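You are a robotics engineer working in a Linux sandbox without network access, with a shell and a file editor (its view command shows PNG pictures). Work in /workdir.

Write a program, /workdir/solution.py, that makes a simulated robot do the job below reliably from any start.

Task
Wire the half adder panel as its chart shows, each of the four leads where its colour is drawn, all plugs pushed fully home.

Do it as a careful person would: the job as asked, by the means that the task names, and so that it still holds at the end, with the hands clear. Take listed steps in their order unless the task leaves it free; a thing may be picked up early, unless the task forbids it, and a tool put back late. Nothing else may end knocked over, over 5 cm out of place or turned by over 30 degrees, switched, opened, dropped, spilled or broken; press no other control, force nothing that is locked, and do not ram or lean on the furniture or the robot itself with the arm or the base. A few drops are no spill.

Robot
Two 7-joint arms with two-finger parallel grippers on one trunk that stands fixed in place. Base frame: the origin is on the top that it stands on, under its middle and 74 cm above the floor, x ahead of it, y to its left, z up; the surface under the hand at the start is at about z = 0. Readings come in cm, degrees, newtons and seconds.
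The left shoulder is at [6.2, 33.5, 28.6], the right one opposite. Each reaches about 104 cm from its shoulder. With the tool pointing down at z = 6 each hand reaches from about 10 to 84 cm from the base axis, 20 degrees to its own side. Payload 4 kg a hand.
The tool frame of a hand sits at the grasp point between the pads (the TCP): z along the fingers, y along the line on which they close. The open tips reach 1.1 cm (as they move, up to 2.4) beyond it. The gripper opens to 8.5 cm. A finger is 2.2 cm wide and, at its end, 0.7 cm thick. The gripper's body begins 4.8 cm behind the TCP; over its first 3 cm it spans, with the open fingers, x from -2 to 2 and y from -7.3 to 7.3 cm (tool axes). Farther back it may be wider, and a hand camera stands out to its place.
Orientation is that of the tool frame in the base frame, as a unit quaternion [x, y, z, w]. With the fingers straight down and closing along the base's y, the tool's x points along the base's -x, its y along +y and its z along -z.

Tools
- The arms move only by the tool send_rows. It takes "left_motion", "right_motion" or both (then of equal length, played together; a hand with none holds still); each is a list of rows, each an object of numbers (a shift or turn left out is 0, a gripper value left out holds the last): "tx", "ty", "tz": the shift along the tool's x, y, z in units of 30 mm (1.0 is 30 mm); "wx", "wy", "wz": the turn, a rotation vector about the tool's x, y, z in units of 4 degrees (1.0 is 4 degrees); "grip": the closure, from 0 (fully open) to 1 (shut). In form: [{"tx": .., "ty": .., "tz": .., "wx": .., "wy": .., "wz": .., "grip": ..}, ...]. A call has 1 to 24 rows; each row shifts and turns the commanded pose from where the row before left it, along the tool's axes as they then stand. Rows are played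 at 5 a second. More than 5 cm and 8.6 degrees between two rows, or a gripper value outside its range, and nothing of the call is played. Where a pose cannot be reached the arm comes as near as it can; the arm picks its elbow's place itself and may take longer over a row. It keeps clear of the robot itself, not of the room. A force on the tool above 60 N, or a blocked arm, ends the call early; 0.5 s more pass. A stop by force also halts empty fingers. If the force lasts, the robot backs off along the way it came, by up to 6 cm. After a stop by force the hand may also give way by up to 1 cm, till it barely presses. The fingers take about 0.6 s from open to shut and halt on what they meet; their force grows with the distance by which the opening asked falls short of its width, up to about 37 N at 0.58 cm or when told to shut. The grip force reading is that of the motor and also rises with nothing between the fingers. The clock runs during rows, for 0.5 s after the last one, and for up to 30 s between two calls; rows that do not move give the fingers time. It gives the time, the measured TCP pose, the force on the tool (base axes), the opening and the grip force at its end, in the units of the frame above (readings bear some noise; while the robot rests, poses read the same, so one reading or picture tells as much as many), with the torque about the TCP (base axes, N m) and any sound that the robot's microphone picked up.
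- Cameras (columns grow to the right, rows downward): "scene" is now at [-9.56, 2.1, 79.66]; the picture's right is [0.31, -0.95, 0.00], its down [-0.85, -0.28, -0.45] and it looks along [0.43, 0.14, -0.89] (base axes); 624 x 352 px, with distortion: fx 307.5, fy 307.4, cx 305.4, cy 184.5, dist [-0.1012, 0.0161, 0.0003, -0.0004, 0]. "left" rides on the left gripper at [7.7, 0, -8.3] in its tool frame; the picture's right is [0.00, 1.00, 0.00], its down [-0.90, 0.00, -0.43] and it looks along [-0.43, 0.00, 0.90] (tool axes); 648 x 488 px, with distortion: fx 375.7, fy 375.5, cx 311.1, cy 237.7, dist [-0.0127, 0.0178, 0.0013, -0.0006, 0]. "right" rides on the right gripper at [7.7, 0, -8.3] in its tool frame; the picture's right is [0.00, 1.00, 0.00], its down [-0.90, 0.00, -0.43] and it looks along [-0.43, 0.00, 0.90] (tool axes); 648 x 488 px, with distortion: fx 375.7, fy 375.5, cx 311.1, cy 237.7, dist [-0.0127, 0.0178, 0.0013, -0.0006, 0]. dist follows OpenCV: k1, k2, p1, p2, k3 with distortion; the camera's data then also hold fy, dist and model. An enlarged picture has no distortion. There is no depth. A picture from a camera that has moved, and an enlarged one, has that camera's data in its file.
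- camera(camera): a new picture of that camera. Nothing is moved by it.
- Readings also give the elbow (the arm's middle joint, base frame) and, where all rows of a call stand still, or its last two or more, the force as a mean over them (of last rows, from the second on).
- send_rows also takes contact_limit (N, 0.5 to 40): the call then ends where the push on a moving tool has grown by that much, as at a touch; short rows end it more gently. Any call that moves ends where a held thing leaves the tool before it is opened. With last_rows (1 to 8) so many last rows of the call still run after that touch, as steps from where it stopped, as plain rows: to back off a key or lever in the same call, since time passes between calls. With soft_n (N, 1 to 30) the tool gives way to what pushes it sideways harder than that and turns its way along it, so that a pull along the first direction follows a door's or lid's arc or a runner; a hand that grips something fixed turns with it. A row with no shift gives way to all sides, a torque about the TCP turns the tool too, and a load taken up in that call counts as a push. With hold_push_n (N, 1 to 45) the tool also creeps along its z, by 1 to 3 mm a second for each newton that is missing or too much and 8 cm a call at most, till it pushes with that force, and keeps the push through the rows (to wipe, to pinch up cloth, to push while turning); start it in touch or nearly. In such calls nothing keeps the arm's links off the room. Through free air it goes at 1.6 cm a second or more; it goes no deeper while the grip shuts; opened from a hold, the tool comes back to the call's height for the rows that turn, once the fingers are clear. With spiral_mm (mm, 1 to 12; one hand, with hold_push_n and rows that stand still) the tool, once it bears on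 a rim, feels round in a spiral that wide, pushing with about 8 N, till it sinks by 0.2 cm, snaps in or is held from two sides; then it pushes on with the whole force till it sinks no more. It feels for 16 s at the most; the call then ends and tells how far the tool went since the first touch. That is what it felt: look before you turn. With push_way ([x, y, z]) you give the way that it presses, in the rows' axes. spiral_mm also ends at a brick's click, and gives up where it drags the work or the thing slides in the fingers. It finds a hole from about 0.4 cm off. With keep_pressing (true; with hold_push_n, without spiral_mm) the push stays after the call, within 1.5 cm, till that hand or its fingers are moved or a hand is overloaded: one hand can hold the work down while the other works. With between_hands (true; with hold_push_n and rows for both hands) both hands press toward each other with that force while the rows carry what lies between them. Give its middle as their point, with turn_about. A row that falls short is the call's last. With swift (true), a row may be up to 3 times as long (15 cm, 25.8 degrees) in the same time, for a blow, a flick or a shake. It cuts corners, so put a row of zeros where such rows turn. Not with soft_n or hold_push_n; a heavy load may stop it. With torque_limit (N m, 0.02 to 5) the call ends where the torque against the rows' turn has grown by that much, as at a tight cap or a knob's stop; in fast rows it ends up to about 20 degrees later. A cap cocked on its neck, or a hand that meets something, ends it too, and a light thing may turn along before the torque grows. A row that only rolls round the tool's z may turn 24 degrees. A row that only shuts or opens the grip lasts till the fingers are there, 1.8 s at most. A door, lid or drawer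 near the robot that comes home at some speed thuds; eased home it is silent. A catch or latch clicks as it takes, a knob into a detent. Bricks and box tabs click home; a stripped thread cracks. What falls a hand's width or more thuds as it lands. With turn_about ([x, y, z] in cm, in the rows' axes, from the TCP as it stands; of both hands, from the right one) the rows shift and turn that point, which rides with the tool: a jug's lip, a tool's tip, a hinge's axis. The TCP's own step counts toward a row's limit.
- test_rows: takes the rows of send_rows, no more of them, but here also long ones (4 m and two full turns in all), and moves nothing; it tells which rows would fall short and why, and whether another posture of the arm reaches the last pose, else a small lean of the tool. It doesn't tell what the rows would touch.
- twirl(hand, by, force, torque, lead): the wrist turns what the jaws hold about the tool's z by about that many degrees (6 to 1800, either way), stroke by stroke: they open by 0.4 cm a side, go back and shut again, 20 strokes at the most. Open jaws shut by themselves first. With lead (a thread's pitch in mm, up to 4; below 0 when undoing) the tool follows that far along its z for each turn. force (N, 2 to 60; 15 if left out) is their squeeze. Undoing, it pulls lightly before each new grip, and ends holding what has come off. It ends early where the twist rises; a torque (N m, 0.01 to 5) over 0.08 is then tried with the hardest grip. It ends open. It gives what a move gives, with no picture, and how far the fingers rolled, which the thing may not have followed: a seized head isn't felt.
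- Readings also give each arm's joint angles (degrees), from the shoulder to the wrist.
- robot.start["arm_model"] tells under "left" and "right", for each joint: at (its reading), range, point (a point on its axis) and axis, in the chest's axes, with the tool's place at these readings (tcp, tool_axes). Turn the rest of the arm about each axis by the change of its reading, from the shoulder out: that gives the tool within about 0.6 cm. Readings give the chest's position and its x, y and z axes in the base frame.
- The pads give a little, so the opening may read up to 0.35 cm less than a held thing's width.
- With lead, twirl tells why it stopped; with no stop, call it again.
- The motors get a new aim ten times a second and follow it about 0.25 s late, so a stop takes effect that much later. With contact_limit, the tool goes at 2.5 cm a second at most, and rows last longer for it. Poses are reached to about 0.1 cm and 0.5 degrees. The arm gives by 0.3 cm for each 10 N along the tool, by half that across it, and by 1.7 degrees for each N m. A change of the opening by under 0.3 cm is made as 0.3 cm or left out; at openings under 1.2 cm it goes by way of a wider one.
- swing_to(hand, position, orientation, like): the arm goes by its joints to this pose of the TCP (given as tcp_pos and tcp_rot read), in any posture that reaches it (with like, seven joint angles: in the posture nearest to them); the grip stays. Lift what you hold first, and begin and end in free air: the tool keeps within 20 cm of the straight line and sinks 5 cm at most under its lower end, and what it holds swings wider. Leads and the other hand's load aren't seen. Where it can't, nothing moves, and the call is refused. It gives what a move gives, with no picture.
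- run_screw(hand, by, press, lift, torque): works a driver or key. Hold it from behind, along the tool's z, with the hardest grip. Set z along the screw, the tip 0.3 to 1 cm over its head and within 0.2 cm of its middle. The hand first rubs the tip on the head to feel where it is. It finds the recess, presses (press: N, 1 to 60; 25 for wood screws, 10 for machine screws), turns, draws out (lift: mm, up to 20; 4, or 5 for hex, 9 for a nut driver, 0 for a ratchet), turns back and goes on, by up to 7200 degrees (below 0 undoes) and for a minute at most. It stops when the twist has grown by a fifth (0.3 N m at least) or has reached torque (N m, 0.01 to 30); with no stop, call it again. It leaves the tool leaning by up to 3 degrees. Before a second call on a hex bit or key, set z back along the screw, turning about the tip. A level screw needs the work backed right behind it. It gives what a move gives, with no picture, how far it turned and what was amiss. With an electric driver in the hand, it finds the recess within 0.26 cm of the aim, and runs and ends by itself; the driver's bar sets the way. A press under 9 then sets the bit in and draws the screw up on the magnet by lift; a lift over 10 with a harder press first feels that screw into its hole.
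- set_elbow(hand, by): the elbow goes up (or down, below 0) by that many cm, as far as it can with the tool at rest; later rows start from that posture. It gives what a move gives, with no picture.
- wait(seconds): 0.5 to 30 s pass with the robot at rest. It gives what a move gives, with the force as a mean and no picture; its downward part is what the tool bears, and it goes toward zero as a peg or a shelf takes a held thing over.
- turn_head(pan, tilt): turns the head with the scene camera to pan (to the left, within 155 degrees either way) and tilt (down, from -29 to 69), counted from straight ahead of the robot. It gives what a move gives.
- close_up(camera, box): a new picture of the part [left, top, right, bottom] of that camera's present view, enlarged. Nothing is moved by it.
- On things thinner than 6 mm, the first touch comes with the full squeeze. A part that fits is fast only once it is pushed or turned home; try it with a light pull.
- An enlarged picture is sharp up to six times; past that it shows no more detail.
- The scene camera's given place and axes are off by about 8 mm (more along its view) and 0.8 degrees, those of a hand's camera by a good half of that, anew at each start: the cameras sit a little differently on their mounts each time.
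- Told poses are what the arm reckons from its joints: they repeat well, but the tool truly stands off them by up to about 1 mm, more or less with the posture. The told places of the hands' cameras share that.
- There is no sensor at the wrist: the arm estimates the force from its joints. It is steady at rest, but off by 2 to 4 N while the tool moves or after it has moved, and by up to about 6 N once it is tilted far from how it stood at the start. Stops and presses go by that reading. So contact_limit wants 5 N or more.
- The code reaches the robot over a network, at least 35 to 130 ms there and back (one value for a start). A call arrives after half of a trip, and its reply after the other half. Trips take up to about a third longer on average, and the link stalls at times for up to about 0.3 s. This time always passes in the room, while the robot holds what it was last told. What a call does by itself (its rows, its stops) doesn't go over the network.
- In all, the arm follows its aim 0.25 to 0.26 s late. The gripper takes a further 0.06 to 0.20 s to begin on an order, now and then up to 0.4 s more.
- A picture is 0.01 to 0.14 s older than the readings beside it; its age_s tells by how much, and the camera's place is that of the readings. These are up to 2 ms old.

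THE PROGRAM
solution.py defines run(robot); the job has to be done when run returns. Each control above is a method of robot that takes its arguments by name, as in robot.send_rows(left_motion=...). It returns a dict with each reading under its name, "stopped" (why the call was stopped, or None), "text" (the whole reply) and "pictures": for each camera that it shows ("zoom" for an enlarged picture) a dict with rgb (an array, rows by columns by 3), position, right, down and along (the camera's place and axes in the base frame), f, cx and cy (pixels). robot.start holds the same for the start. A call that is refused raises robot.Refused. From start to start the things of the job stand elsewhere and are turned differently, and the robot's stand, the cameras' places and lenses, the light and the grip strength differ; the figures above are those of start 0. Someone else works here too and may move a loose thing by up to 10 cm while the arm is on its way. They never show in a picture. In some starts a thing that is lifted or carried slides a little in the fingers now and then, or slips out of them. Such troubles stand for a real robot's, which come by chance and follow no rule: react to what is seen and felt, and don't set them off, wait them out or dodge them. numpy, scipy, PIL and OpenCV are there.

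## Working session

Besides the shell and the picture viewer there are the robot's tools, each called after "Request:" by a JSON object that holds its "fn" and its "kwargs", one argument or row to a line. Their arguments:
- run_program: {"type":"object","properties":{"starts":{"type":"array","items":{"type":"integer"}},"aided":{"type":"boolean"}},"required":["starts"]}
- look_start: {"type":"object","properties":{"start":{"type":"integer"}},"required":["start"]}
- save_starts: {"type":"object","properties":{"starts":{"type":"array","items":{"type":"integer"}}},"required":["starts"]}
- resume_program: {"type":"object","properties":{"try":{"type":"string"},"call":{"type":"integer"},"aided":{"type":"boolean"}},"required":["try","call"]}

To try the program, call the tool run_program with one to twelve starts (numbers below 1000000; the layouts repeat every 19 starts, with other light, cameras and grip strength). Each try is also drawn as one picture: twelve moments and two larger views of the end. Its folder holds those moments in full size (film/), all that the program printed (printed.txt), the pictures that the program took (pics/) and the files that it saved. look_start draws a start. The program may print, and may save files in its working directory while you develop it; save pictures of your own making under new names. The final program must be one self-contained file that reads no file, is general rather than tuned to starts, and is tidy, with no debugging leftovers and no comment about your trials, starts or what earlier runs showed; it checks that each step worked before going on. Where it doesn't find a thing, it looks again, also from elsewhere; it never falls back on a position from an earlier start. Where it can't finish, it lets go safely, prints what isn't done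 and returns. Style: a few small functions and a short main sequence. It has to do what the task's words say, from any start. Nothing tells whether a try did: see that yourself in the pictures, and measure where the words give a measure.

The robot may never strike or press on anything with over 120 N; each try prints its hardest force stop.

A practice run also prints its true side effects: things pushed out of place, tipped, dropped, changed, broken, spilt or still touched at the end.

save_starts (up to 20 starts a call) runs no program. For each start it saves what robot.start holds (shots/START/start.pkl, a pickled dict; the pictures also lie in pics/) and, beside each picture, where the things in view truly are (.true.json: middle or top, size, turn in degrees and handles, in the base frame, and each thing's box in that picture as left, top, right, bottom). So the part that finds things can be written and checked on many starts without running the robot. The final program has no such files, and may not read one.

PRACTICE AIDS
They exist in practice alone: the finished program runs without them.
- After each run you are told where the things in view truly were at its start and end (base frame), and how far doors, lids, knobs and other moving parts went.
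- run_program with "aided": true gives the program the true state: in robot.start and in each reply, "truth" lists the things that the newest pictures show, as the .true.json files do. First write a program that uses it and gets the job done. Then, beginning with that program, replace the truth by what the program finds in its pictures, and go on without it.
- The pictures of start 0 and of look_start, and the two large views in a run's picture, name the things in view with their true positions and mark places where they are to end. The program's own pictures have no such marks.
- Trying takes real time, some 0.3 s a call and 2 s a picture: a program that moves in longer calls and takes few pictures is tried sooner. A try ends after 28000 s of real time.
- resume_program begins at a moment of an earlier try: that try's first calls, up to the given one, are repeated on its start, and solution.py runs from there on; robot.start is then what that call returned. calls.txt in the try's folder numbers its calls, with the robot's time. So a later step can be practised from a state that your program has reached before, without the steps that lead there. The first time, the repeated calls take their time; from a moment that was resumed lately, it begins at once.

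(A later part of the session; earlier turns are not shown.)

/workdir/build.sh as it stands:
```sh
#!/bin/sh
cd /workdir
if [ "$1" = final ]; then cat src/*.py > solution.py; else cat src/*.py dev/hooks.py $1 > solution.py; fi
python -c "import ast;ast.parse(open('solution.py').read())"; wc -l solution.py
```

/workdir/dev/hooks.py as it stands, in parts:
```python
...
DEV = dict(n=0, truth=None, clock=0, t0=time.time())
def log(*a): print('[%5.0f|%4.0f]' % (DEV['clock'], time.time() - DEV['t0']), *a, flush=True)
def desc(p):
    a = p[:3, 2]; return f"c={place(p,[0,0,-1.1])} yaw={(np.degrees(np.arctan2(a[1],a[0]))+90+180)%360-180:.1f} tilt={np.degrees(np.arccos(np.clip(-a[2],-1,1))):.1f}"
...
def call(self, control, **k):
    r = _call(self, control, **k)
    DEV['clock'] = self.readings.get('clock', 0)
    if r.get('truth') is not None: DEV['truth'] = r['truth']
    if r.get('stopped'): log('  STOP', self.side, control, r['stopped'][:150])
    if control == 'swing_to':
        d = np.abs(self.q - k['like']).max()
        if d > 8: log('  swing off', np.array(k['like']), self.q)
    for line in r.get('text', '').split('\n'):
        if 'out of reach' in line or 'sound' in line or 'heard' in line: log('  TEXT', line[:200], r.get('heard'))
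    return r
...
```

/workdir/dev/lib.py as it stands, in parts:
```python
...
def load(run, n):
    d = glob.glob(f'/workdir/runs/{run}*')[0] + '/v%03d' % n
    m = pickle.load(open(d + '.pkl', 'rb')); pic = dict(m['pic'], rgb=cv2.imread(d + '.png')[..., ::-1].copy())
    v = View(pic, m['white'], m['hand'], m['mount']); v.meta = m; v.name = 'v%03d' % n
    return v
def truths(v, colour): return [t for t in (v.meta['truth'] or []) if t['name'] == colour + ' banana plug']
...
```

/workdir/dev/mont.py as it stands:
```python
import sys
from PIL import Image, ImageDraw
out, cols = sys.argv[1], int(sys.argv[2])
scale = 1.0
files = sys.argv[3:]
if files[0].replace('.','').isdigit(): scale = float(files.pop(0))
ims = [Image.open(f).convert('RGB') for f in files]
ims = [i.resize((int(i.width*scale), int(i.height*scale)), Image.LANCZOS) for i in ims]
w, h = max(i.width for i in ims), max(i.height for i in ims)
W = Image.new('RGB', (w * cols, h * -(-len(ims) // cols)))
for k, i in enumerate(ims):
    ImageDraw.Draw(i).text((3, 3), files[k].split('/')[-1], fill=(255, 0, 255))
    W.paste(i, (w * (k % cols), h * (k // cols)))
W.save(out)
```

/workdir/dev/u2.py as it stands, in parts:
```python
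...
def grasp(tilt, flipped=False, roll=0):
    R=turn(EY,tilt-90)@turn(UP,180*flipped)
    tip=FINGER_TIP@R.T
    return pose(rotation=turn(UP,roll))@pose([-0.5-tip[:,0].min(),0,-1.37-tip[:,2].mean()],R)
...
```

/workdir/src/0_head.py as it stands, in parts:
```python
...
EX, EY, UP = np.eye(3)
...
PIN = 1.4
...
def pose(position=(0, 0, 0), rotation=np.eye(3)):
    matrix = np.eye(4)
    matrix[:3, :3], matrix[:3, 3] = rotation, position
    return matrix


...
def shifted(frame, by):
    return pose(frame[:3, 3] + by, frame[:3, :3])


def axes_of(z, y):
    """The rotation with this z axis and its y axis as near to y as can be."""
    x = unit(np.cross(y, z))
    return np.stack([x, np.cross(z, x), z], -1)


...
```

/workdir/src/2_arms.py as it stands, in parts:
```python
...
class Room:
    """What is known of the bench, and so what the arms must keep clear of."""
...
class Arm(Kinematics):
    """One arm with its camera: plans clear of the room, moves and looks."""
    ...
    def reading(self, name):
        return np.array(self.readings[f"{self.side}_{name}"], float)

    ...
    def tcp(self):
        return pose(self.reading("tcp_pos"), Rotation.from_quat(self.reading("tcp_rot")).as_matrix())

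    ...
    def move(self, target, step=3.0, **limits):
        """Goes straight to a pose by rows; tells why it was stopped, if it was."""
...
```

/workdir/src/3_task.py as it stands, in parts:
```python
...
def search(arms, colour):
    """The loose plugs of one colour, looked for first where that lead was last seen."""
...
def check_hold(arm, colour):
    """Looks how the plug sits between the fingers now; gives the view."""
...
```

```bash
cd /workdir; python dev/mont.py pics/m.png 2 1.4 runs/012_start18/pics/000_scene.png runs/012_start18/pics/010_scene.png runs/012_start18/pics/014_scene.png runs/012_start18/pics/018_scene.png; python dev/mont.py pics/m2.png 2 1 runs/012_start8/v014.png runs/012_start8/v015.png runs/012_start8/v016.png runs/012_start8/v017.png
```

```text
(no output)
```

View /workdir/pics/m.png

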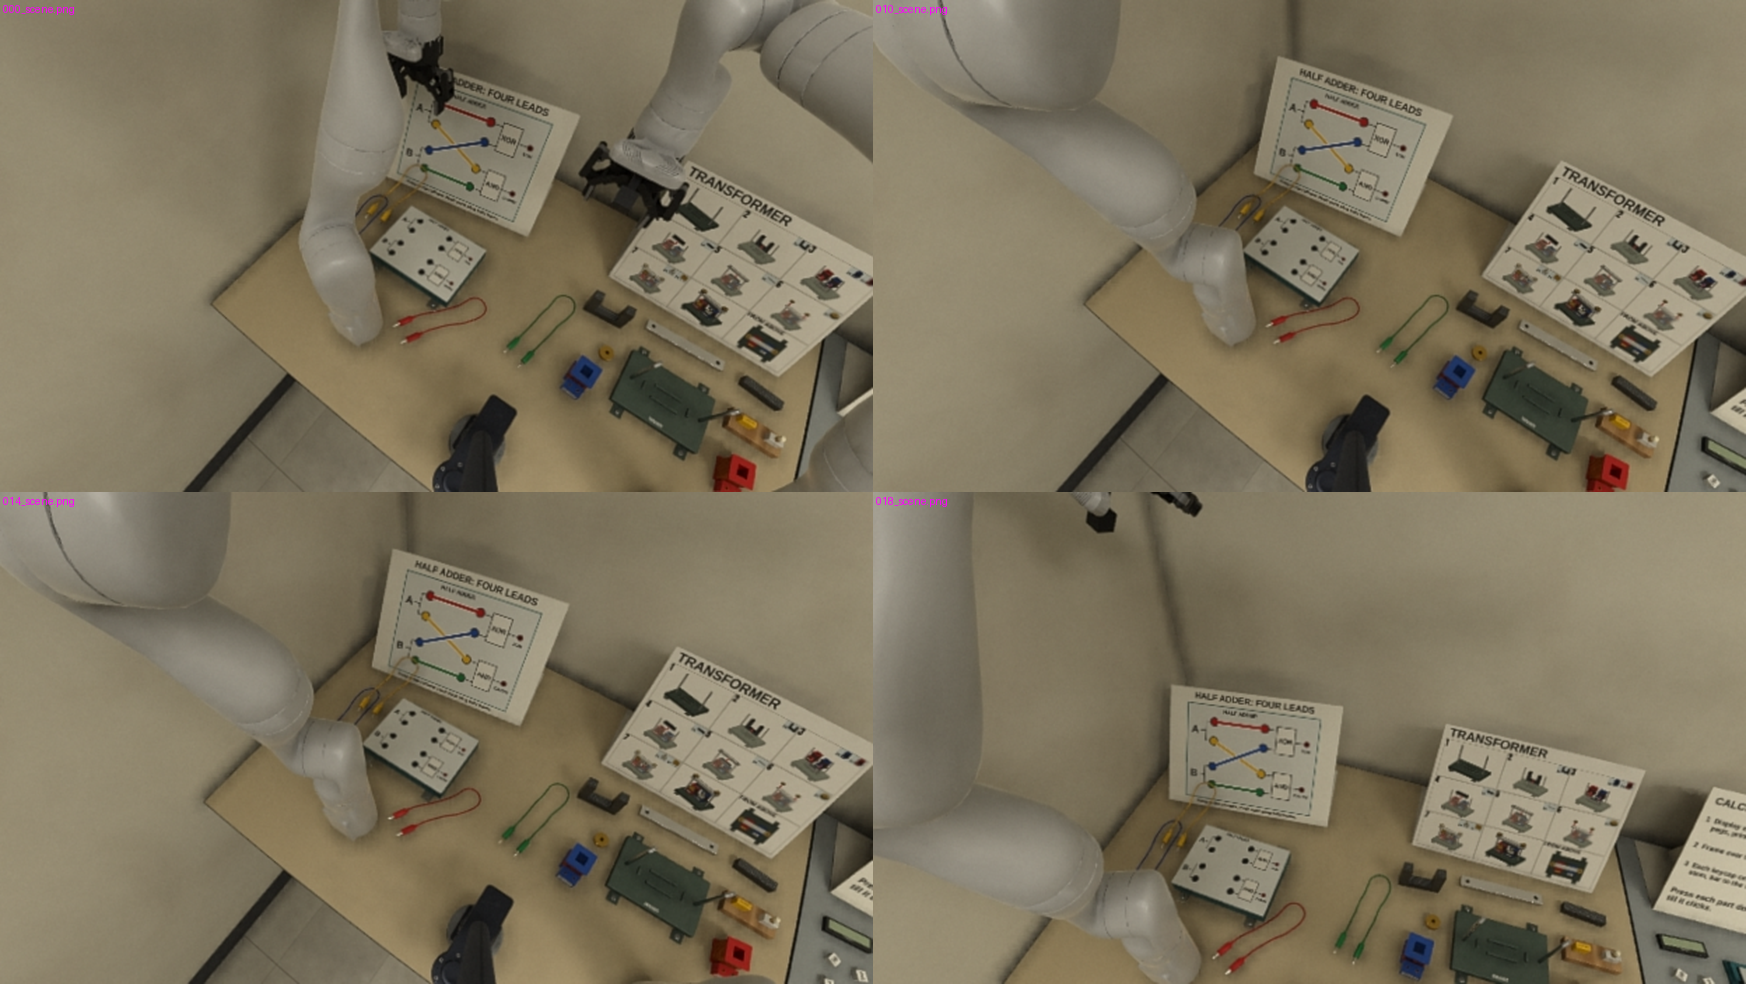

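View /workdir/pics/m2.png

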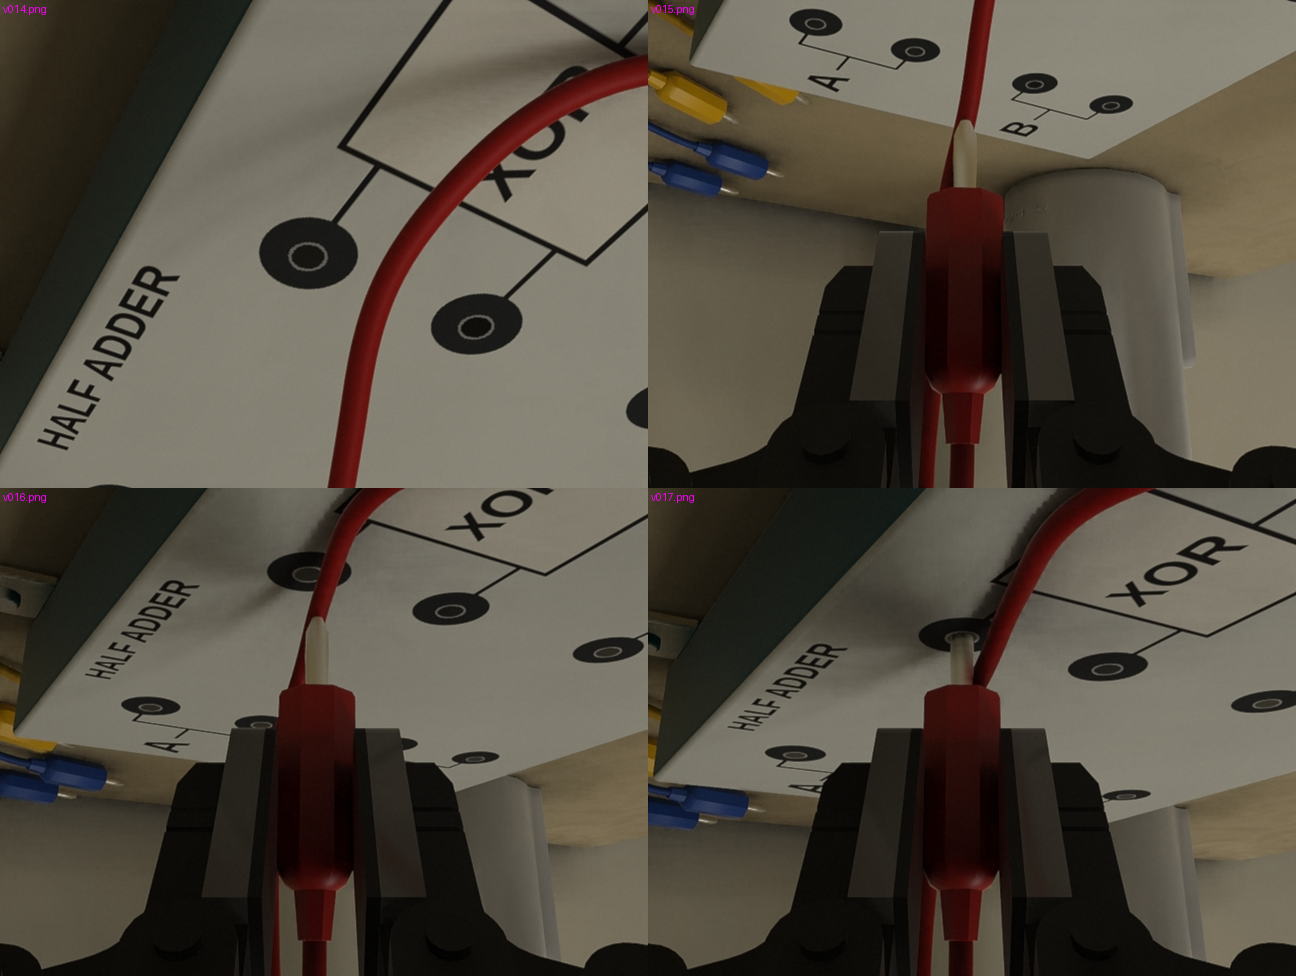

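```bash
cd /workdir; ls dev; sed -n 44,62p runs/012_start8/calls.txt | cut -c1-200; cat dev/e*.py 2>/dev/null | head -60; cat > dev/h1.py <<'EOF'
import sys,re; sys.path.insert(0,'dev')
from lib import *
for run in ('012_start0','012_start3','012_start6','012_start8','012_start13'):
    L=open(f'runs/{run}/printed.txt').read().split('\n')
    last=None
    for i,l in enumerate(L):
        if 'plug_in' in l: cur=l.split('======== ')[1].split(' cpu')[0]
        m=re.search(r"fit \['v(\d+)'\] \[ ?([\d.]+) ?\] c=\[ *([-\d.]+) +([-\d.]+) +([-\d.]+) *\].*tilt=([\d.]+).*TRUE \[([-\d.]+), ([-\d.]+), ([-\d.]+)\] [-\d.]+ (\d+)",l)
        if m: last=m
        b=re.search(r"bear (\d+) F \[ *([-\d.]+) +([-\d.]+) +([-\d.]+) *\] tcp \[ *([-\d.]+) +([-\d.]+) +([-\d.]+) *\]",l)
        if b and last:
            v=load(run,int(last[1])); c=np.array([float(last[k]) for k in (3,4,5)])
            est=c[2]-(v.hand[2,3]-float(b[7]))
            fin=None
            for n in range(int(last[1])+1,int(last[1])+8):
                try: w=load(run,n)
                except Exception: break
                T=[t for t in truths(w,cur.split()[0]) if np.hypot(*(np.array(t['centre'][:2])-c[:2]))<0.6]
                if T: fin=T[0]['centre'][2],T[0]['tilt']; break
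            print(run,cur,'v',last[1],'sh',last[2],'fitz',c[2],'true',last[9],'tilt',last[6],last[10],'| bear',b[1],'F',b[2],b[3],b[4],'est %.2f'%est,'panel %.2f'%v.meta['panel'][2,3],'final',fin,'snap' if 'snap' in L[i-1] else '')
EOF
python dev/h1.py
```

```text
base.py
hooks.py
kin.py
lib.py
mont.py
sum.sh
t1.py
t2.py
t3.py
t4.py
t5.py
t6.py
t7.py
t8.py
t9.py
track.py
u1.py
u10.py
u2.py
u3.py
u4.py
u5.py
u6.py
u7.py
u8.py
u9.py
x_elbow.py
x_wall.py
44 108.2 s swing_to
45 108.3 s close_up
46 108.4 s close_up
47 111.3 s send_rows
48 111.4 s close_up
49 112.4 s send_rows
50 113.2 s send_rows
51 116.0 s send_rows
52 116.1 s close_up
53 117.4 s send_rows
54 118.6 s send_rows
55 119.6 s send_rows
56 120.6 s send_rows
57 121.6 s send_rows
58 122.4 s send_rows
59 123.2 s send_rows
60 124.0 s send_rows
61 125.2 s send_rows
62 126.2 s send_rows
012_start0 red 4 v 017 sh 0.72 fitz 5.45 true 5.5 tilt 0.1 1 | bear 24 F -5. 0.2 21.7 est 4.37 panel 3.23 final (4.5, 1) snap
012_start0 yellow 1 v 056 sh 0.79 fitz 5.43 true 5.5 tilt 0.6 1 | bear 24 F -1.3 1.1 24.7 est 4.54 panel 3.23 final (4.8, 2) snap
012_start0 blue 5 v 069 sh 0.79 fitz 5.47 true 5.4 tilt 0.2 1 | bear 24 F 0.2 -3.4 22.4 est 4.49 panel 3.23 final (4.5, 1) snap
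012_start0 blue 2 v 080 sh 0.65 fitz 5.46 true 5.4 tilt 0.3 0 | bear 24 F 0.1 -3.3 25.4 est 4.50 panel 3.23 final (4.5, 0) snap
012_start0 yellow 6 v 091 sh 0.75 fitz 5.47 true 5.5 tilt 0.9 2 | bear 24 F -0.8 -0.4 23.2 est 4.53 panel 3.23 final (4.5, 1) snap
012_start0 green 7 v 102 sh 0.82 fitz 5.56 true 5.5 tilt 0.4 3 | bear 24 F 1.7 -1.9 17.7 est 4.90 panel 3.23 final (4.5, 1) 
012_start0 green 3 v 113 sh 0.79 fitz 5.36 true 5.3 tilt 0.8 5 | bear 24 F -1.3 -3.6 24.7 est 5.16 panel 3.23 final (5.1, 2) 
012_start0 green 3 v 114 sh 0.57 fitz 4.94 true 5.1 tilt 1.0 2 | bear 29 F 0.1 -0.5 29.9 est 4.09 panel 3.23 final (4.7, 1) 
012_start0 green 3 v 115 sh 0.83 fitz 4.8 true 4.7 tilt 0.7 1 | bear 34 F -0.3 0.9 34.7 est 4.99 panel 3.23 final (4.7, 2) snap
012_start0 red 0 v 135 sh 0.47 fitz 5.46 true 5.5 tilt 1.4 0 | bear 24 F -1.5 -0.4 24. est 4.61 panel 3.23 final (4.8, 1) snap
012_start0 yellow 1 v 156 sh 0.72 fitz 5.45 true 5.5 tilt 0.5 3 | bear 24 F 0.7 -1.3 22.3 est 4.47 panel 3.23 final (4.5, 0) snap
012_start3 red 4 v 017 sh 0.69 fitz 5.5 true 5.5 tilt 0.2 1 | bear 24 F -1.3 -4.1 22.1 est 4.45 panel 3.37 final (4.5, 1) snap
012_start3 red 0 v 039 sh 0.6 fitz 5.42 true 5.5 tilt 0.8 5 | bear 24 F 0.8 1.9 10.7 est 4.36 panel 3.37 final (4.5, 1) snap
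012_start3 yellow 1 v 050 sh 0.69 fitz 5.5 true 5.6 tilt 1.0 0 | bear 24 F -1.3 -3.1 19. est 4.43 panel 3.37 final (4.5, 0) snap
012_start3 blue 5 v 061 sh 0.71 fitz 5.45 true 5.5 tilt 0.1 1 | bear 24 F -1.7 -0.1 20.1 est 4.68 panel 3.37 final (4.8, 1) 
012_start3 blue 5 v 062 sh 0.81 fitz 4.73 true 4.8 tilt 0.6 1 | bear 29 F -1.3 -0.2 27.7 est 4.37 panel 3.37 final (4.7, 2) snap
012_start3 blue 2 v 073 sh 0.67 fitz 5.48 true 5.5 tilt 0.6 0 | bear 24 F -0.3 -4.3 18.6 est 4.40 panel 3.37 final (4.5, 1) snap
012_start3 yellow 6 v 084 sh 0.74 fitz 5.5 true 5.5 tilt 0.4 1 | bear 24 F -2.5 0.5 19.4 est 4.45 panel 3.37 final (4.5, 1) snap
012_start3 green 7 v 095 sh 0.76 fitz 5.43 true 5.5 tilt 1.0 1 | bear 24 F 0.6 -0.9 21.8 est 4.41 panel 3.37 final (4.5, 1) snap
012_start3 green 3 v 106 sh 0.61 fitz 5.5 true 5.6 tilt 0.3 0 | bear 24 F -4.1 -3.9 19.2 est 4.41 panel 3.37 final (4.5, 0) snap
012_start3 blue 5 v 125 sh 0.56 fitz 5.44 true 5.5 tilt 0.3 1 | bear 24 F -2.1 -6.3 22.5 est 4.84 panel 3.37 final (5.0, 1) 
012_start3 blue 5 v 126 sh 0.83 fitz 4.96 true 5.0 tilt 0.3 1 | bear 29 F 5.4 -0.3 26.3 est 5.06 panel 3.37 final (5.1, 2) 
012_start3 blue 5 v 127 sh 0.31 fitz 4.54 true 5.1 tilt 0.3 2 | bear 34 F 2.8 -1.5 32.3 est 4.64 panel 3.37 final (5.1, 5) 
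012_start3 blue 5 v 139 sh 0.56 fitz 5.48 true 5.5 tilt 0.8 1 | bear 24 F 2.4 2.1 22.2 est 4.46 panel 3.37 final (4.5, 1) snap
012_start3 red 4 v 170 sh 0.56 fitz 5.49 true 5.5 tilt 0.4 3 | bear 24 F 0.8 2.9 20.1 est 4.51 panel 3.37 final (4.5, 1) snap
012_start6 red 4 v 026 sh 0.67 fitz 5.4 true 5.5 tilt 0.1 0 | bear 24 F -1.8 -3.9 20.2 est 4.32 panel 3.32 final (4.5, 1) snap
012_start6 red 0 v 037 sh 0.65 fitz 5.38 true 5.5 tilt 0.2 1 | bear 24 F -3.1 -5.4 23.3 est 4.34 panel 3.32 final (4.5, 1) snap
012_start6 yellow 1 v 052 sh 0.74 fitz 5.45 true 5.5 tilt 0.2 3 | bear 24 F -4.3 -3.1 19. est 4.79 panel 3.32 final (4.9, 0) 
012_start6 yellow 1 v 053 sh 0.72 fitz 4.84 true 4.9 tilt 0.1 0 | bear 29 F -7.6 -6.2 24.7 est 4.18 panel 3.32 final (4.5, 1) snap
012_start6 blue 5 v 064 sh 0.82 fitz 5.39 true 5.5 tilt 0.8 1 | bear 24 F -2. -1.7 19.9 est 4.36 panel 3.32 final (4.5, 0) snap
012_start6 yellow 6 v 132 sh 0.65 fitz 5.33 true 5.5 tilt 1.1 4 | bear 24 F -1.8 -2.4 21.8 est 4.29 panel 3.32 final (4.5, 1) snap
012_start6 green 7 v 143 sh 0.69 fitz 5.43 true 5.5 tilt 1.5 2 | bear 24 F -6.9 -3.2 18.9 est 4.44 panel 3.32 final (4.5, 2) snap
012_start6 green 3 v 154 sh 0.75 fitz 5.46 true 5.5 tilt 0.8 1 | bear 24 F -3.8 -4.7 19.8 est 4.68 panel 3.32 final (4.8, 1) 
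012_start6 blue 2 v 168 sh 0.29 fitz 5.39 true 5.5 tilt 0.7 2 | bear 24 F -2.2 -1.4 18.3 est 4.32 panel 3.32 final (4.5, 1) snap
012_start8 red 4 v 017 sh 0.68 fitz 5.59 true 5.6 tilt 0.7 1 | bear 24 F -1.6 -0.6 23.1 est 4.56 panel 3.38 final (4.8, 2) snap
012_start8 yellow 1 v 050 sh 0.74 fitz 5.49 true 5.5 tilt 1.3 1 | bear 24 F -2.6 -2.3 19.2 est 4.40 panel 3.38 final (4.5, 1) snap
012_start8 blue 5 v 067 sh 0.56 fitz 5.48 true 5.5 tilt 0.4 0 | bear 24 F 1.1 0.2 20.2 est 4.47 panel 3.38 final (4.5, 0) snap
012_start8 blue 2 v 091 sh 0.56 fitz 5.4 true 5.5 tilt 0.7 7 | bear 24 F -0.6 -2.1 19.2 est 4.98 panel 3.38 final (5.2, 3) 
012_start8 blue 2 v 092 sh 0.46 fitz 5.09 true 5.2 tilt 1.0 3 | bear 29 F -0.6 -0.8 22.7 est 3.75 panel 3.38 final (4.5, 1) snap
012_start8 yellow 6 v 105 sh 0.53 fitz 5.48 true 5.5 tilt 0.2 1 | bear 24 F 1.4 1.6 20.4 est 4.47 panel 3.38 final (4.5, 1) snap
012_start8 green 3 v 159 sh 0.36 fitz 5.48 true 5.4 tilt 0.2 5 | bear 24 F 1.2 -1.6 18.5 est 4.86 panel 3.38 final (5.1, 2) 
012_start8 green 3 v 160 sh 0.76 fitz 5.09 true 5.1 tilt 0.1 2 | bear 29 F -1.5 -1.9 24.3 est 4.16 panel 3.38 final (4.5, 1) snap
012_start8 yellow 6 v 342 sh 0.68 fitz 5.43 true 5.6 tilt 0.7 2 | bear 24 F 1.3 -4.6 18.3 est 4.89 panel 3.38 final (5.1, 1) 
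012_start8 yellow 6 v 343 sh 0.54 fitz 4.97 true 5.1 tilt 1.1 1 | bear 29 F 1.1 -0.9 17.2 est 3.89 panel 3.38 final (4.5, 0) snap
012_start8 green 7 v 380 sh 0.5 fitz 5.46 true 5.5 tilt 0.5 1 | bear 24 F -1.3 -4.2 18.1 est 4.42 panel 3.38 final (4.5, 1) snap
012_start13 red 4 v 048 sh 0.67 fitz 5.42 true 5.4 tilt 0.6 1 | bear 24 F -1.6 -6.9 21.5 est 4.46 panel 3.35 final (4.5, 1) snap
012_start13 red 0 v 059 sh 0.69 fitz 5.56 true 5.6 tilt 0.2 0 | bear 24 F -1.5 -4.5 21.8 est 4.49 panel 3.35 final (4.5, 1) snap
012_start13 yellow 1 v 070 sh 0.69 fitz 5.49 true 5.5 tilt 0.4 1 | bear 24 F -2.1 -7.6 22.9 est 4.46 panel 3.35 final (4.5, 1) snap
012_start13 green 7 v 196 sh 0.72 fitz 5.5 true 5.5 tilt 0.6 3 | bear 24 F -0.8 -2.7 23.8 est 4.85 panel 3.35 final (4.9, 1) 
012_start13 green 7 v 197 sh 0.88 fitz 4.87 true 4.9 tilt 0.2 1 | bear 29 F -1.9 -8.2 28.2 est 4.37 panel 3.35 final (4.5, 0) snap
012_start13 green 3 v 208 sh 0.68 fitz 5.48 true 5.5 tilt 0.1 2 | bear 24 F 0.2 -4.7 20. est 4.48 panel 3.35 final (4.5, 1) snap
012_start13 blue 5 v 253 sh 0.71 fitz 5.48 true 5.5 tilt 0.2 2 | bear 24 F -1.7 -3.7 22.3 est 4.94 panel 3.35 final (5.0, 1) 
012_start13 blue 5 v 254 sh 0.79 fitz 4.97 true 5.0 tilt 0.2 1 | bear 29 F -0.3 -6. 26.7 est 4.08 panel 3.35 final (4.5, 1) snap
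012_start13 yellow 6 v 294 sh 0.61 fitz 5.56 true 5.5 tilt 0.9 2 | bear 24 F -1.5 -5.4 21.4 est 4.49 panel 3.35 final (4.5, 2) snap
```

```bash
cd /workdir; R=runs/012_start; python dev/mont.py pics/m.png 6 0.5 ${R}0/v053.png ${R}0/v055.png ${R}0/v056.png ${R}0/v132.png ${R}0/v134.png ${R}0/v135.png ${R}0/v110.png ${R}0/v112.png ${R}0/v113.png ${R}3/v058.png ${R}3/v060.png ${R}3/v061.png ${R}3/v122.png ${R}3/v124.png ${R}3/v125.png ${R}6/v151.png ${R}6/v153.png ${R}6/v154.png  ${R}13/v250.png ${R}13/v252.png ${R}13/v253.png ${R}8/v339.png ${R}8/v341.png ${R}8/v342.png; ls runs/012_start3/film
```

```text
00_0s.png
01_25s.png
02_77s.png
03_126s.png
04_186s.png
05_263s.png
06_403s.png
07_559s.png
08_691s.png
09_808s.png
10_1008s.png
11_1169s.png
```

View /workdir/pics/m.png

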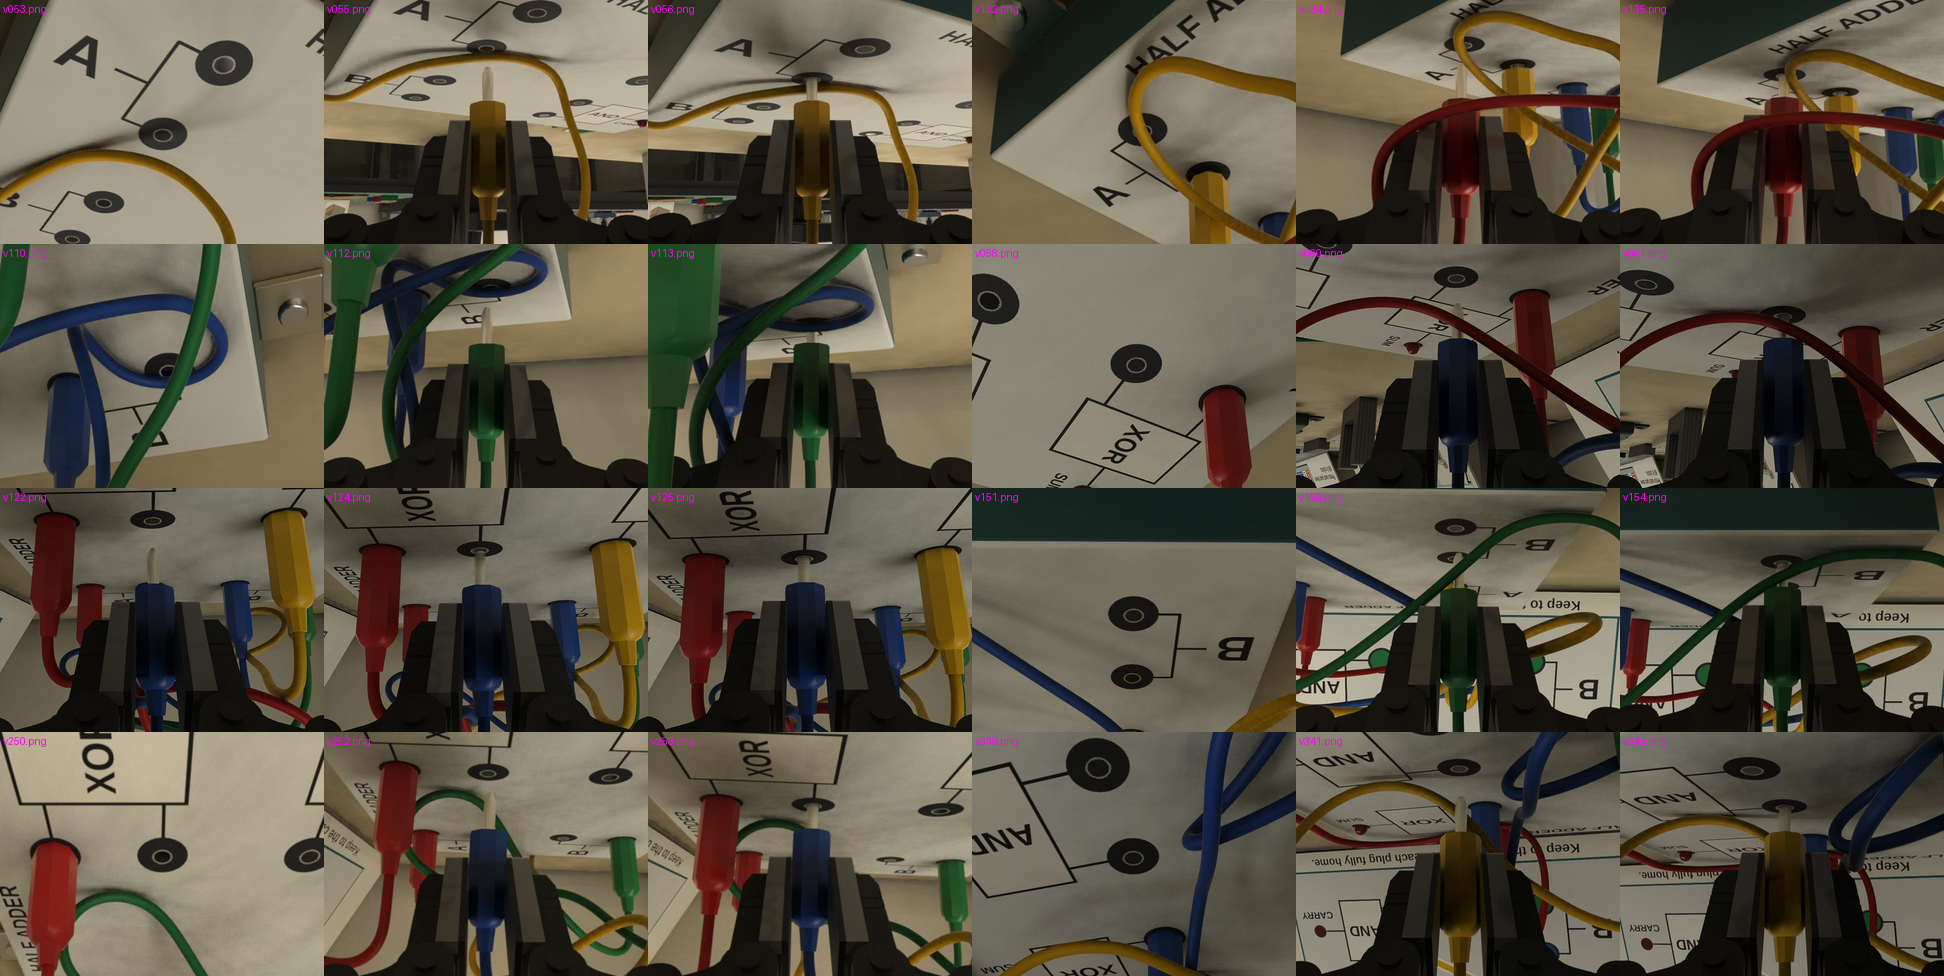

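```bash
cd /workdir; cat dev/x_wall.py | head -40; cat dev/base.py | head -30; ls runs/010_start6 runs/011_start6 | head -30; python - <<'EOF'
import pickle
s=pickle.load(open('/workdir/shots/8/start.pkl','rb')); print(s.keys())
EOF
```

```text
def run(robot):
    readings, room = dict(robot.start), Room(None)
    arms = [Arm(robot, side, readings, room) for side in ("left", "right")]
    arms[0].other, arms[1].other = arms[1], arms[0]
    room.panel = locate_panel(robot, arms)
    print(readings['left_elbow'], readings['left_joint angles'])
    for pan, tilt in ((45, 15), (60, 50), (110, 30)):
        robot.turn_head(pan=pan, tilt=tilt); robot.camera(camera='scene')
import numpy as np, time, pickle, os, cv2
from scipy.spatial.transform import Rotation as Rot
np.set_printoptions(precision=2, suppress=True, linewidth=160)
DOWN = np.diag([-1.0, 1.0, -1.0])
def rz(d): return Rot.from_euler('z', d, degrees=True).as_matrix()
def ry(d): return Rot.from_euler('y', d, degrees=True).as_matrix()
def rx(d): return Rot.from_euler('x', d, degrees=True).as_matrix()
class Bot:
    def __init__(s, robot):
        s.r = robot; s.last = dict(robot.start); s.n = 0
    def upd(s, rep):
        s.last.update({k: v for k, v in rep.items()}); return rep
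    def pose(s, h):
        return np.array(s.last[h + '_tcp_pos']), Rot.from_quat(s.last[h + '_tcp_rot']).as_matrix()
    def rows(s, h, p, R, step=4.0, turn=8.0, grip=None):
        p0, R0 = s.pose(h)
        w = Rot.from_matrix(R0.T @ R).as_rotvec()
        n = max(1, int(np.ceil(max(np.linalg.norm(p - p0) / step, np.degrees(np.linalg.norm(w)) / turn))))
        out = []
        for i in range(n):
            Ri = R0 @ Rot.from_rotvec(w * i / n).as_matrix()
            t = Ri.T @ (p - p0) / n / 3
            r = dict(zip(['tx', 'ty', 'tz', 'wx', 'wy', 'wz'], map(float, [*t, *(np.degrees(w) / n / 4)])))
            if grip is not None: r['grip'] = grip
            out.append(r)
        return out
    def go(s, h, p, R=None, step=4.0, turn=8.0, grip=None, **kw):
        R = s.pose(h)[1] if R is None else R
        rows = s.rows(h, np.array(p, float), R, step, turn, grip)
        t = time.time()
runs/010_start6:
calls.txt
film
film.png
pics
printed.txt
rec.pkl
solution.py

runs/011_start6:
calls.txt
film
film.png
pics
printed.txt
solution.py
dict_keys(['stopped', 'text', 'clock', 'left_tcp_pos', 'left_tcp_rot', 'left_contact_force', 'left_moment', 'left_gripper_width', 'left_gripper_force', 'left_joint angles', 'left_elbow', 'right_tcp_pos', 'right_tcp_rot', 'right_contact_force', 'right_moment', 'right_gripper_width', 'right_gripper_force', 'right_joint angles', 'right_elbow', 'chest position', 'chest axes', 'head pan, tilt', 'pictures', 'arm_model'])
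```

```bash
cd /workdir; python - <<'EOF'
s=open('dev/hooks.py').read()
s=s.replace("""def log(*a): print('[%5.0f|%4.0f]' % (DEV['clock'], time.time() - DEV['t0']), *a, flush=True)""",
"""_print = print
def log(*a):
    with open('log.txt', 'a') as f: _print('[%5.0f|%4.0f]' % (DEV['clock'], time.time() - DEV['t0']), *a, file=f)
def print(*a):
    _print(str(a[0])[:100])
    with open('log.txt', 'a') as f: _print(*a, file=f)
LIMIT = 1500
def restore(robot, run, n, colour=None):
    import types
    start = pickle.load(open('/workdir/shots/%s/start.pkl' % run.split('start')[1], 'rb'))
    now = dict(robot.start); readings = dict(start); room = Room()
    fake = types.SimpleNamespace(start=start)
    arms = [Arm(fake, side, readings, room) for side in ('left', 'right')]
    arms[0].other, arms[1].other = arms[1], arms[0]
    readings.update(now); readings.update(robot.wait(seconds=0.5))
    for k in range(1, n + 1):
        m = pickle.load(open('/workdir/runs/%s/v%03d.pkl' % (run, k), 'rb'))
        arm = arms[m['side'] == 'right']; arm.mount, arm.white = m['mount'], m['white']
    room.panel, room.chart, room.seated = m['panel'], m['chart'], m['seated']
    for a in arms: a.robot = robot; a.parked = a.tcp[2, 3] > 60
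    DEV.update(room=room, colour=colour)
    if colour:
        arm.hold = grasp(45)
        for _ in range(2): check_hold(arm, colour)
    return arms, arm, room""")
s=s.replace("""    if r.get('truth') is not None""","""    if DEV['clock'] > LIMIT: raise SystemExit('time cap')
    if r.get('truth') is not None""")
open('dev/hooks.py','w').write(s)
EOF
cat > dev/x_spiral.py <<'EOF'
def run(robot):
    colour = 'red'
    arms, arm, room = restore(robot, '012_start8', 16, colour)
    plug = arm.tcp @ np.linalg.inv(arm.hold)
    seat = pose([27.93, 8.7, 3.38], axes_of(-UP, plug[:3, 1]))
    at = lambda h, d=np.zeros(3): shifted(seat, (PIN + h) * UP + d) @ arm.hold
    X, Y = seat[:3, 0], seat[:3, 1]
    side = arm.tcp[:3, 1]
    arm.move(at(1.0, -1.2 * side)); check_hold(arm, colour)
    arm.move(at(0.1, -1.2 * side), contact_limit=8); check_hold(arm, colour)
    arm.move(at(0.1, 2.5 * side), contact_limit=10); check_hold(arm, colour)
    arm.move(at(1.0, 2.5 * side)); arm.move(at(1.0)); check_hold(arm, colour)
    arm.move(at(0.3)); check_hold(arm, colour)
    for d in (0.25 * X, -0.25 * X, 0.2 * Y + 0.2 * X, 0 * X):
        arm.move(at(0.3, d)); log('offset', d, 'F0', arm.reading('contact_force'))
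        way = (arm.tcp[:3, :3].T @ -UP).tolist()
        r = arm.call('send_rows', right_motion=[{}] * 3, hold_push_n=24, spiral_mm=5, push_way=way)
        log(r['text'][:900].replace('\n', ' | ')); log('plug', desc(arm.tcp @ np.linalg.inv(arm.hold)), 'F', arm.reading('contact_force'))
        check_hold(arm, colour)
        arm.move(at(1.0), 0.3); check_hold(arm, colour)
EOF
./build.sh dev/x_spiral.py; ls shots
```

```text
1235 solution.py
0
1
10
11
12
13
14
15
16
17
18
2
3
4
5
6
7
8
9
```

Request:
{"fn": "resume_program", "kwargs": {
  "try": "012_start8",
  "call": 48,
  "aided": true
}}

```text
start 8: the program ran to its end; ended at 182 s after 34 calls; force stops 0; side effects: ha red lead b is still touched; picture: runs/013_start8/film.png
truly, at the start (base frame, cm): red patch lead middle [18.6, -8.5, 0.3]; red banana plug middle [9.0, -3.4, 0.6], turned -108.0 degrees; red banana plug middle [7.7, -7.2, 0.6], turned -108.0 degrees; yellow patch lead middle [37.3, 24.5, 0.3]; yellow banana plug middle [28.6, 30.2, 0.6], turned -121.0 degrees; yellow banana plug middle [26.5, 26.7, 0.6], turned -121.0 degrees; blue patch lead middle [35.7, 34.4, 0.3]; blue banana plug middle [26.3, 39.9, 0.6], turned -110.0 degrees; blue banana plug middle [24.9, 36.1, 0.6], turned -110.0 degrees; green patch lead middle [30.5, -20.0, 0.3]; green banana plug middle [22.1, -13.8, 0.6], turned -123.0 degrees; green banana plug middle [19.9, -17.1, 0.6], turned -123.0 degrees; half adder chart middle [52.5, 0.4, 13.3], turned -89.0 degrees; iron core middle [33.5, -29.0, 3.5], turned -85.0 degrees; thumb nut middle [25.5, -33.0, 0.8], turned 90.0 degrees
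truly, at the end (base frame, cm): red patch lead middle [24.6, 4.0, 4.2]; red banana plug middle [10.7, -1.2, 0.6], turned 98.0 degrees; red banana plug middle [28.1, 8.3, 6.7], turned 30.0 degrees; yellow patch lead middle [37.3, 24.5, 0.3]; yellow banana plug middle [28.6, 30.2, 0.6], turned -121.0 degrees; yellow banana plug middle [26.5, 26.7, 0.6], turned -121.0 degrees; blue patch lead middle [35.7, 34.4, 0.3]; blue banana plug middle [26.3, 39.9, 0.6], turned -110.0 degrees; blue banana plug middle [24.9, 36.1, 0.6], turned -110.0 degrees; green patch lead middle [30.5, -20.0, 0.3]; green banana plug middle [22.1, -13.8, 0.6], turned -123.0 degrees; green banana plug middle [19.9, -17.1, 0.6], turned -123.0 degrees; half adder chart middle [52.5, 0.4, 13.3], turned -89.0 degrees; iron core middle [33.5, -29.0, 3.5], turned -85.0 degrees; blue coil middle [17.0, -30.4, 2.3], turned -95.0 degrees; thumb nut middle [25.5, -33.0, 0.8], turned 90.0 degrees
```

```bash
cd /workdir; cut -c1-1000 runs/013_start8/log.txt; python dev/mont.py pics/m.png 5 0.6 runs/013_start8/v*.png
```

```text
[  113|  81]  fit ['v001'] [0.79] c=[27.9   8.62  6.82] yaw=28.4 tilt=5.0 d [-0.   -0.    0.12] [ 0.4 -0.2]  TRUE [27.9, 8.7, 6.9] 28.0 1
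[  113|  82]  fit ['v002'] [0.71] c=[27.9   8.63  6.82] yaw=26.4 tilt=4.8 d [-0. -0. -0.] [-0.2 -0.2]  TRUE [27.9, 8.7, 6.9] 28.0 1
[  114|  84]  fit ['v003'] [0.76] c=[28.91  9.31  6.84] yaw=-67.6 tilt=0.3 d [-0.    0.02 -0.  ] [ 0.2 -0.1]  TRUE [28.9, 9.3, 6.9] 28.0 4
[  115|  87]  fit ['v004'] [0.67] c=[29.05  9.19  5.97] yaw=144.6 tilt=0.6 d [-0.    0.02 -0.02] [ 0.8 -0.1]  TRUE [29.0, 9.2, 6.0] 28.0 4
[  117|  90]  fit ['v005'] [0.64] c=[25.72  7.54  6.04] yaw=140.3 tilt=0.8 d [-0.   -0.03  0.01] [ 0.2 -0.2]  TRUE [25.7, 7.6, 6.1] 28.0 4
[  119|  93]  fit ['v006'] [0.75] c=[27.85  8.66  6.84] yaw=-122.1 tilt=0.3 d [-0.    0.04  0.  ] [ 0.1 -0.2]  TRUE [27.8, 8.7, 6.9] 28.0 4
[  120|  95]  fit ['v007'] [0.54] c=[27.98  8.8   6.23] yaw=114.3 tilt=0.5 d [-0.   -0.03 -0.03] [ 0.3 -0.2]  TRUE [28.0, 8.8, 6.3] 28.0 4
[  121|  96] offset [ 0.12 -0.22  0.  ] F0 [-0.9 -2.   1.5]
[  131| 110]   STOP right send_rows stopped in row 3 (right hand): it sank and bears again, or is held from two sides; the commanded pose is now the measured one
[  131| 110]   TEXT heard: snap snap
[  131| 110] clock: 131.2 | left_tcp_pos: [45.98, 28.87, 69.98] | left_tcp_rot: [-0.229, 0.857, -0.121, 0.446] | left_contact_force: [3.2, -2.2, -2.2] | left_mean force: [3.14, -2.18, -2.27] | left_moment: [0.43, 0.11, -0.02] | left_gripper_width: 2.35 | left_gripper_force: 0.0 | left_joint angles: [-18.0, -15.0, -16.3, 68.0, -4.7, 71.3, 149.3] | left_elbow: [-4.69, 30.1, 69.2] | right_tcp_pos: [29.02, 7.17, 6.13] | right_tcp_rot: [0.785, -0.448, -0.38, -0.2] | right_contact_force: [-3.6, -2.2, 2.0] | right_mean force: [-1.63, -2.97, 10.59] | right_moment: [-0.17, -0.53, -0.33] | right_gripper_width: 1.25 | right_gripper_force: 23.0 | right_joint angles: [21.7, 50.5, -10.3, 113.3, 111.3, -46.8, 154.2] | right_elbow: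 [36.31, -21.49, 55.41] | right joints allow a turn about the tool's z of: [330.0, -70.0] | the right tool went since the first touch: [-0.08, 0.36, -1.78] | chest position: [-0.01, 0.01, 28.58] | chest axes: [[1.0, 0.0, 0.0], [0.0,
[  131| 110] plug c=[27.84  8.95  4.32] yaw=-151.0 tilt=6.9 F [-3.6 -2.2  2. ]
[  131| 111]  fit ['v008'] [0.6] c=[27.86  8.94  4.5 ] yaw=-156.8 tilt=7.0 d [ 0.   -0.02 -0.18] [0.7 0. ]  TRUE [27.9, 8.8, 4.5] 33.0 1
[  134| 114]   TEXT heard: pop pop
[  134| 115]  fit ['v009'] [0.74] c=[27.94  8.65  6.83] yaw=119.2 tilt=0.1 d [ 0.   -0.02  0.03] [0.1 0.1]  TRUE [28.0, 8.6, 6.9] 31.0 5
[  135| 116] offset [-0.12  0.22 -0.  ] F0 [-1.1 -2.7  2.4]
[  139| 125]   STOP right send_rows stopped in row 3 (right hand): it sank and bears again, or is held from two sides; the commanded pose is now the measured one
[  139| 125] clock: 139.0 | left_tcp_pos: [45.98, 28.88, 69.98] | left_tcp_rot: [-0.229, 0.857, -0.121, 0.446] | left_contact_force: [3.1, -2.2, -2.1] | left_mean force: [3.17, -2.16, -2.16] | left_moment: [0.43, 0.11, -0.01] | left_gripper_width: 2.35 | left_gripper_force: 0.0 | left_joint angles: [-18.0, -15.0, -16.3, 68.0, -4.7, 71.3, 149.3] | left_elbow: [-4.69, 30.1, 69.2] | right_tcp_pos: [28.99, 7.27, 6.34] | right_tcp_rot: [0.783, -0.459, -0.372, -0.196] | right_contact_force: [-2.2, -0.9, 2.7] | right_mean force: [0.11, -2.42, 12.29] | right_moment: [-0.04, -0.19, -0.27] | right_gripper_width: 1.25 | right_gripper_force: 23.3 | right_joint angles: [21.9, 49.5, -11.0, 114.0, 111.2, -45.1, 152.3] | right_elbow: [35.8, -21.61, 56.0] | right joints allow a turn about the tool's z of: [330.0, -70.0] | the right tool went since the first touch: [0.14, -0.2, -1.0] | chest position: [-0.01, 0.01, 28.58] | chest axes: [[1.0, 0.0, 0.0], [0.0, 1
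[  139| 125] plug c=[27.88  9.03  4.64] yaw=-155.7 tilt=5.7 F [-2.2 -0.9  2.7]
[  139| 126]  fit ['v010'] [0.56] c=[27.87  9.02  4.66] yaw=-156.8 tilt=5.7 d [ 0.    0.01 -0.02] [0.1 0.1]  TRUE [28.0, 8.9, 4.7] 31.0 2
[  142| 130]  fit ['v011'] [0.71] c=[27.96  8.68  6.83] yaw=-113.4 tilt=0.2 d [ 0.   -0.01  0.01] [-0.1  0. ]  TRUE [28.0, 8.6, 6.9] 30.0 4
[  143| 130] offset [-0.07 -0.27  0.  ] F0 [-1.3  0.   2.9]
[  160| 152] clock: 160.0 | left_tcp_pos: [45.97, 28.87, 69.98] | left_tcp_rot: [-0.229, 0.857, -0.121, 0.446] | left_contact_force: [3.1, -2.3, -2.1] | left_mean force: [3.12, -2.29, -2.06] | left_moment: [0.44, 0.13, 0.01] | left_gripper_width: 2.35 | left_gripper_force: 0.1 | left_joint angles: [-17.9, -15.0, -16.3, 68.0, -4.6, 71.3, 149.2] | left_elbow: [-4.69, 30.1, 69.2] | right_tcp_pos: [28.32, 6.49, 7.43] | right_tcp_rot: [0.798, -0.472, -0.334, -0.173] | right_contact_force: [0.7, -1.0, 10.2] | right_mean force: [-0.34, -1.36, 8.53] | right_moment: [0.18, 0.07, -0.04] | right_gripper_width: 1.25 | right_gripper_force: 22.9 | right_joint angles: [24.6, 44.3, -10.5, 115.8, 114.8, -41.5, 145.0] | right_elbow: [32.9, -21.29, 58.81] | right joints allow a turn about the tool's z of: [330.0, -80.0] | the right tool went since the first touch: [-0.55, -0.28, -0.28] | chest position: [-0.01, 0.01, 28.58] | chest axes: [[1.0, 0.0, 0.0001], [0.
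[  160| 152] plug c=[27.3   8.1   5.54] yaw=125.9 tilt=0.3 F [ 0.7 -1.  10.2]
[  160| 153]  fit ['v012'] [0.6] c=[27.3   8.1   5.79] yaw=112.5 tilt=0.2 d [ 0.   -0.   -0.25] [-0.1  0.1]  TRUE [27.5, 7.8, 5.8] 30.0 21
[  162| 156]  fit ['v013'] [0.54] c=[27.82  8.63  6.4 ] yaw=53.0 tilt=0.6 d [ 0.   -0.01 -0.01] [0.2 0.1]  TRUE [28.0, 8.3, 6.3] 30.0 21
[  163| 157] offset [ 0. -0.  0.] F0 [-1.  -0.9  1.2]
[  180| 179] clock: 180.2 | left_tcp_pos: [45.97, 28.87, 69.98] | left_tcp_rot: [-0.229, 0.857, -0.121, 0.446] | left_contact_force: [3.2, -2.3, -2.1] | left_mean force: [3.15, -2.29, -2.07] | left_moment: [0.46, 0.16, 0.02] | left_gripper_width: 2.35 | left_gripper_force: 0.0 | left_joint angles: [-17.9, -15.0, -16.3, 68.0, -4.6, 71.3, 149.2] | left_elbow: [-4.69, 30.1, 69.2] | right_tcp_pos: [28.31, 7.0, 7.2] | right_tcp_rot: [0.796, -0.471, -0.34, -0.17] | right_contact_force: [-2.6, -4.5, 6.4] | right_mean force: [-0.73, -1.75, 8.09] | right_moment: [0.36, -0.2, -0.29] | right_gripper_width: 1.25 | right_gripper_force: 22.9 | right_joint angles: [24.1, 45.3, -11.8, 114.7, 115.9, -41.1, 143.6] | right_elbow: [33.39, -21.29, 58.29] | right joints allow a turn about the tool's z of: [330.0, -80.0] | the right tool went since the first touch: [-0.58, -0.11, -0.24] | chest position: [-0.01, 0.01, 28.58] | chest axes: [[1.0, 0.0, 0.0001], [0.0, 
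[  180| 179] plug c=[27.26  8.61  5.59] yaw=-117.3 tilt=0.4 F [-2.6 -4.5  6.4]
[  180| 180]  fit ['v014'] [0.58] c=[27.26  8.61  5.46] yaw=-135.1 tilt=0.4 d [ 0.   -0.    0.13] [ 0.1 -0. ]  TRUE [27.5, 8.2, 5.6] 30.0 30
[  182| 183]  fit ['v015'] [0.56] c=[27.83  8.7   6.55] yaw=-1.4 tilt=0.6 d [0.   0.02 0.01] [-0.1  0.1]  TRUE [28.1, 8.3, 6.7] 30.0 30
```

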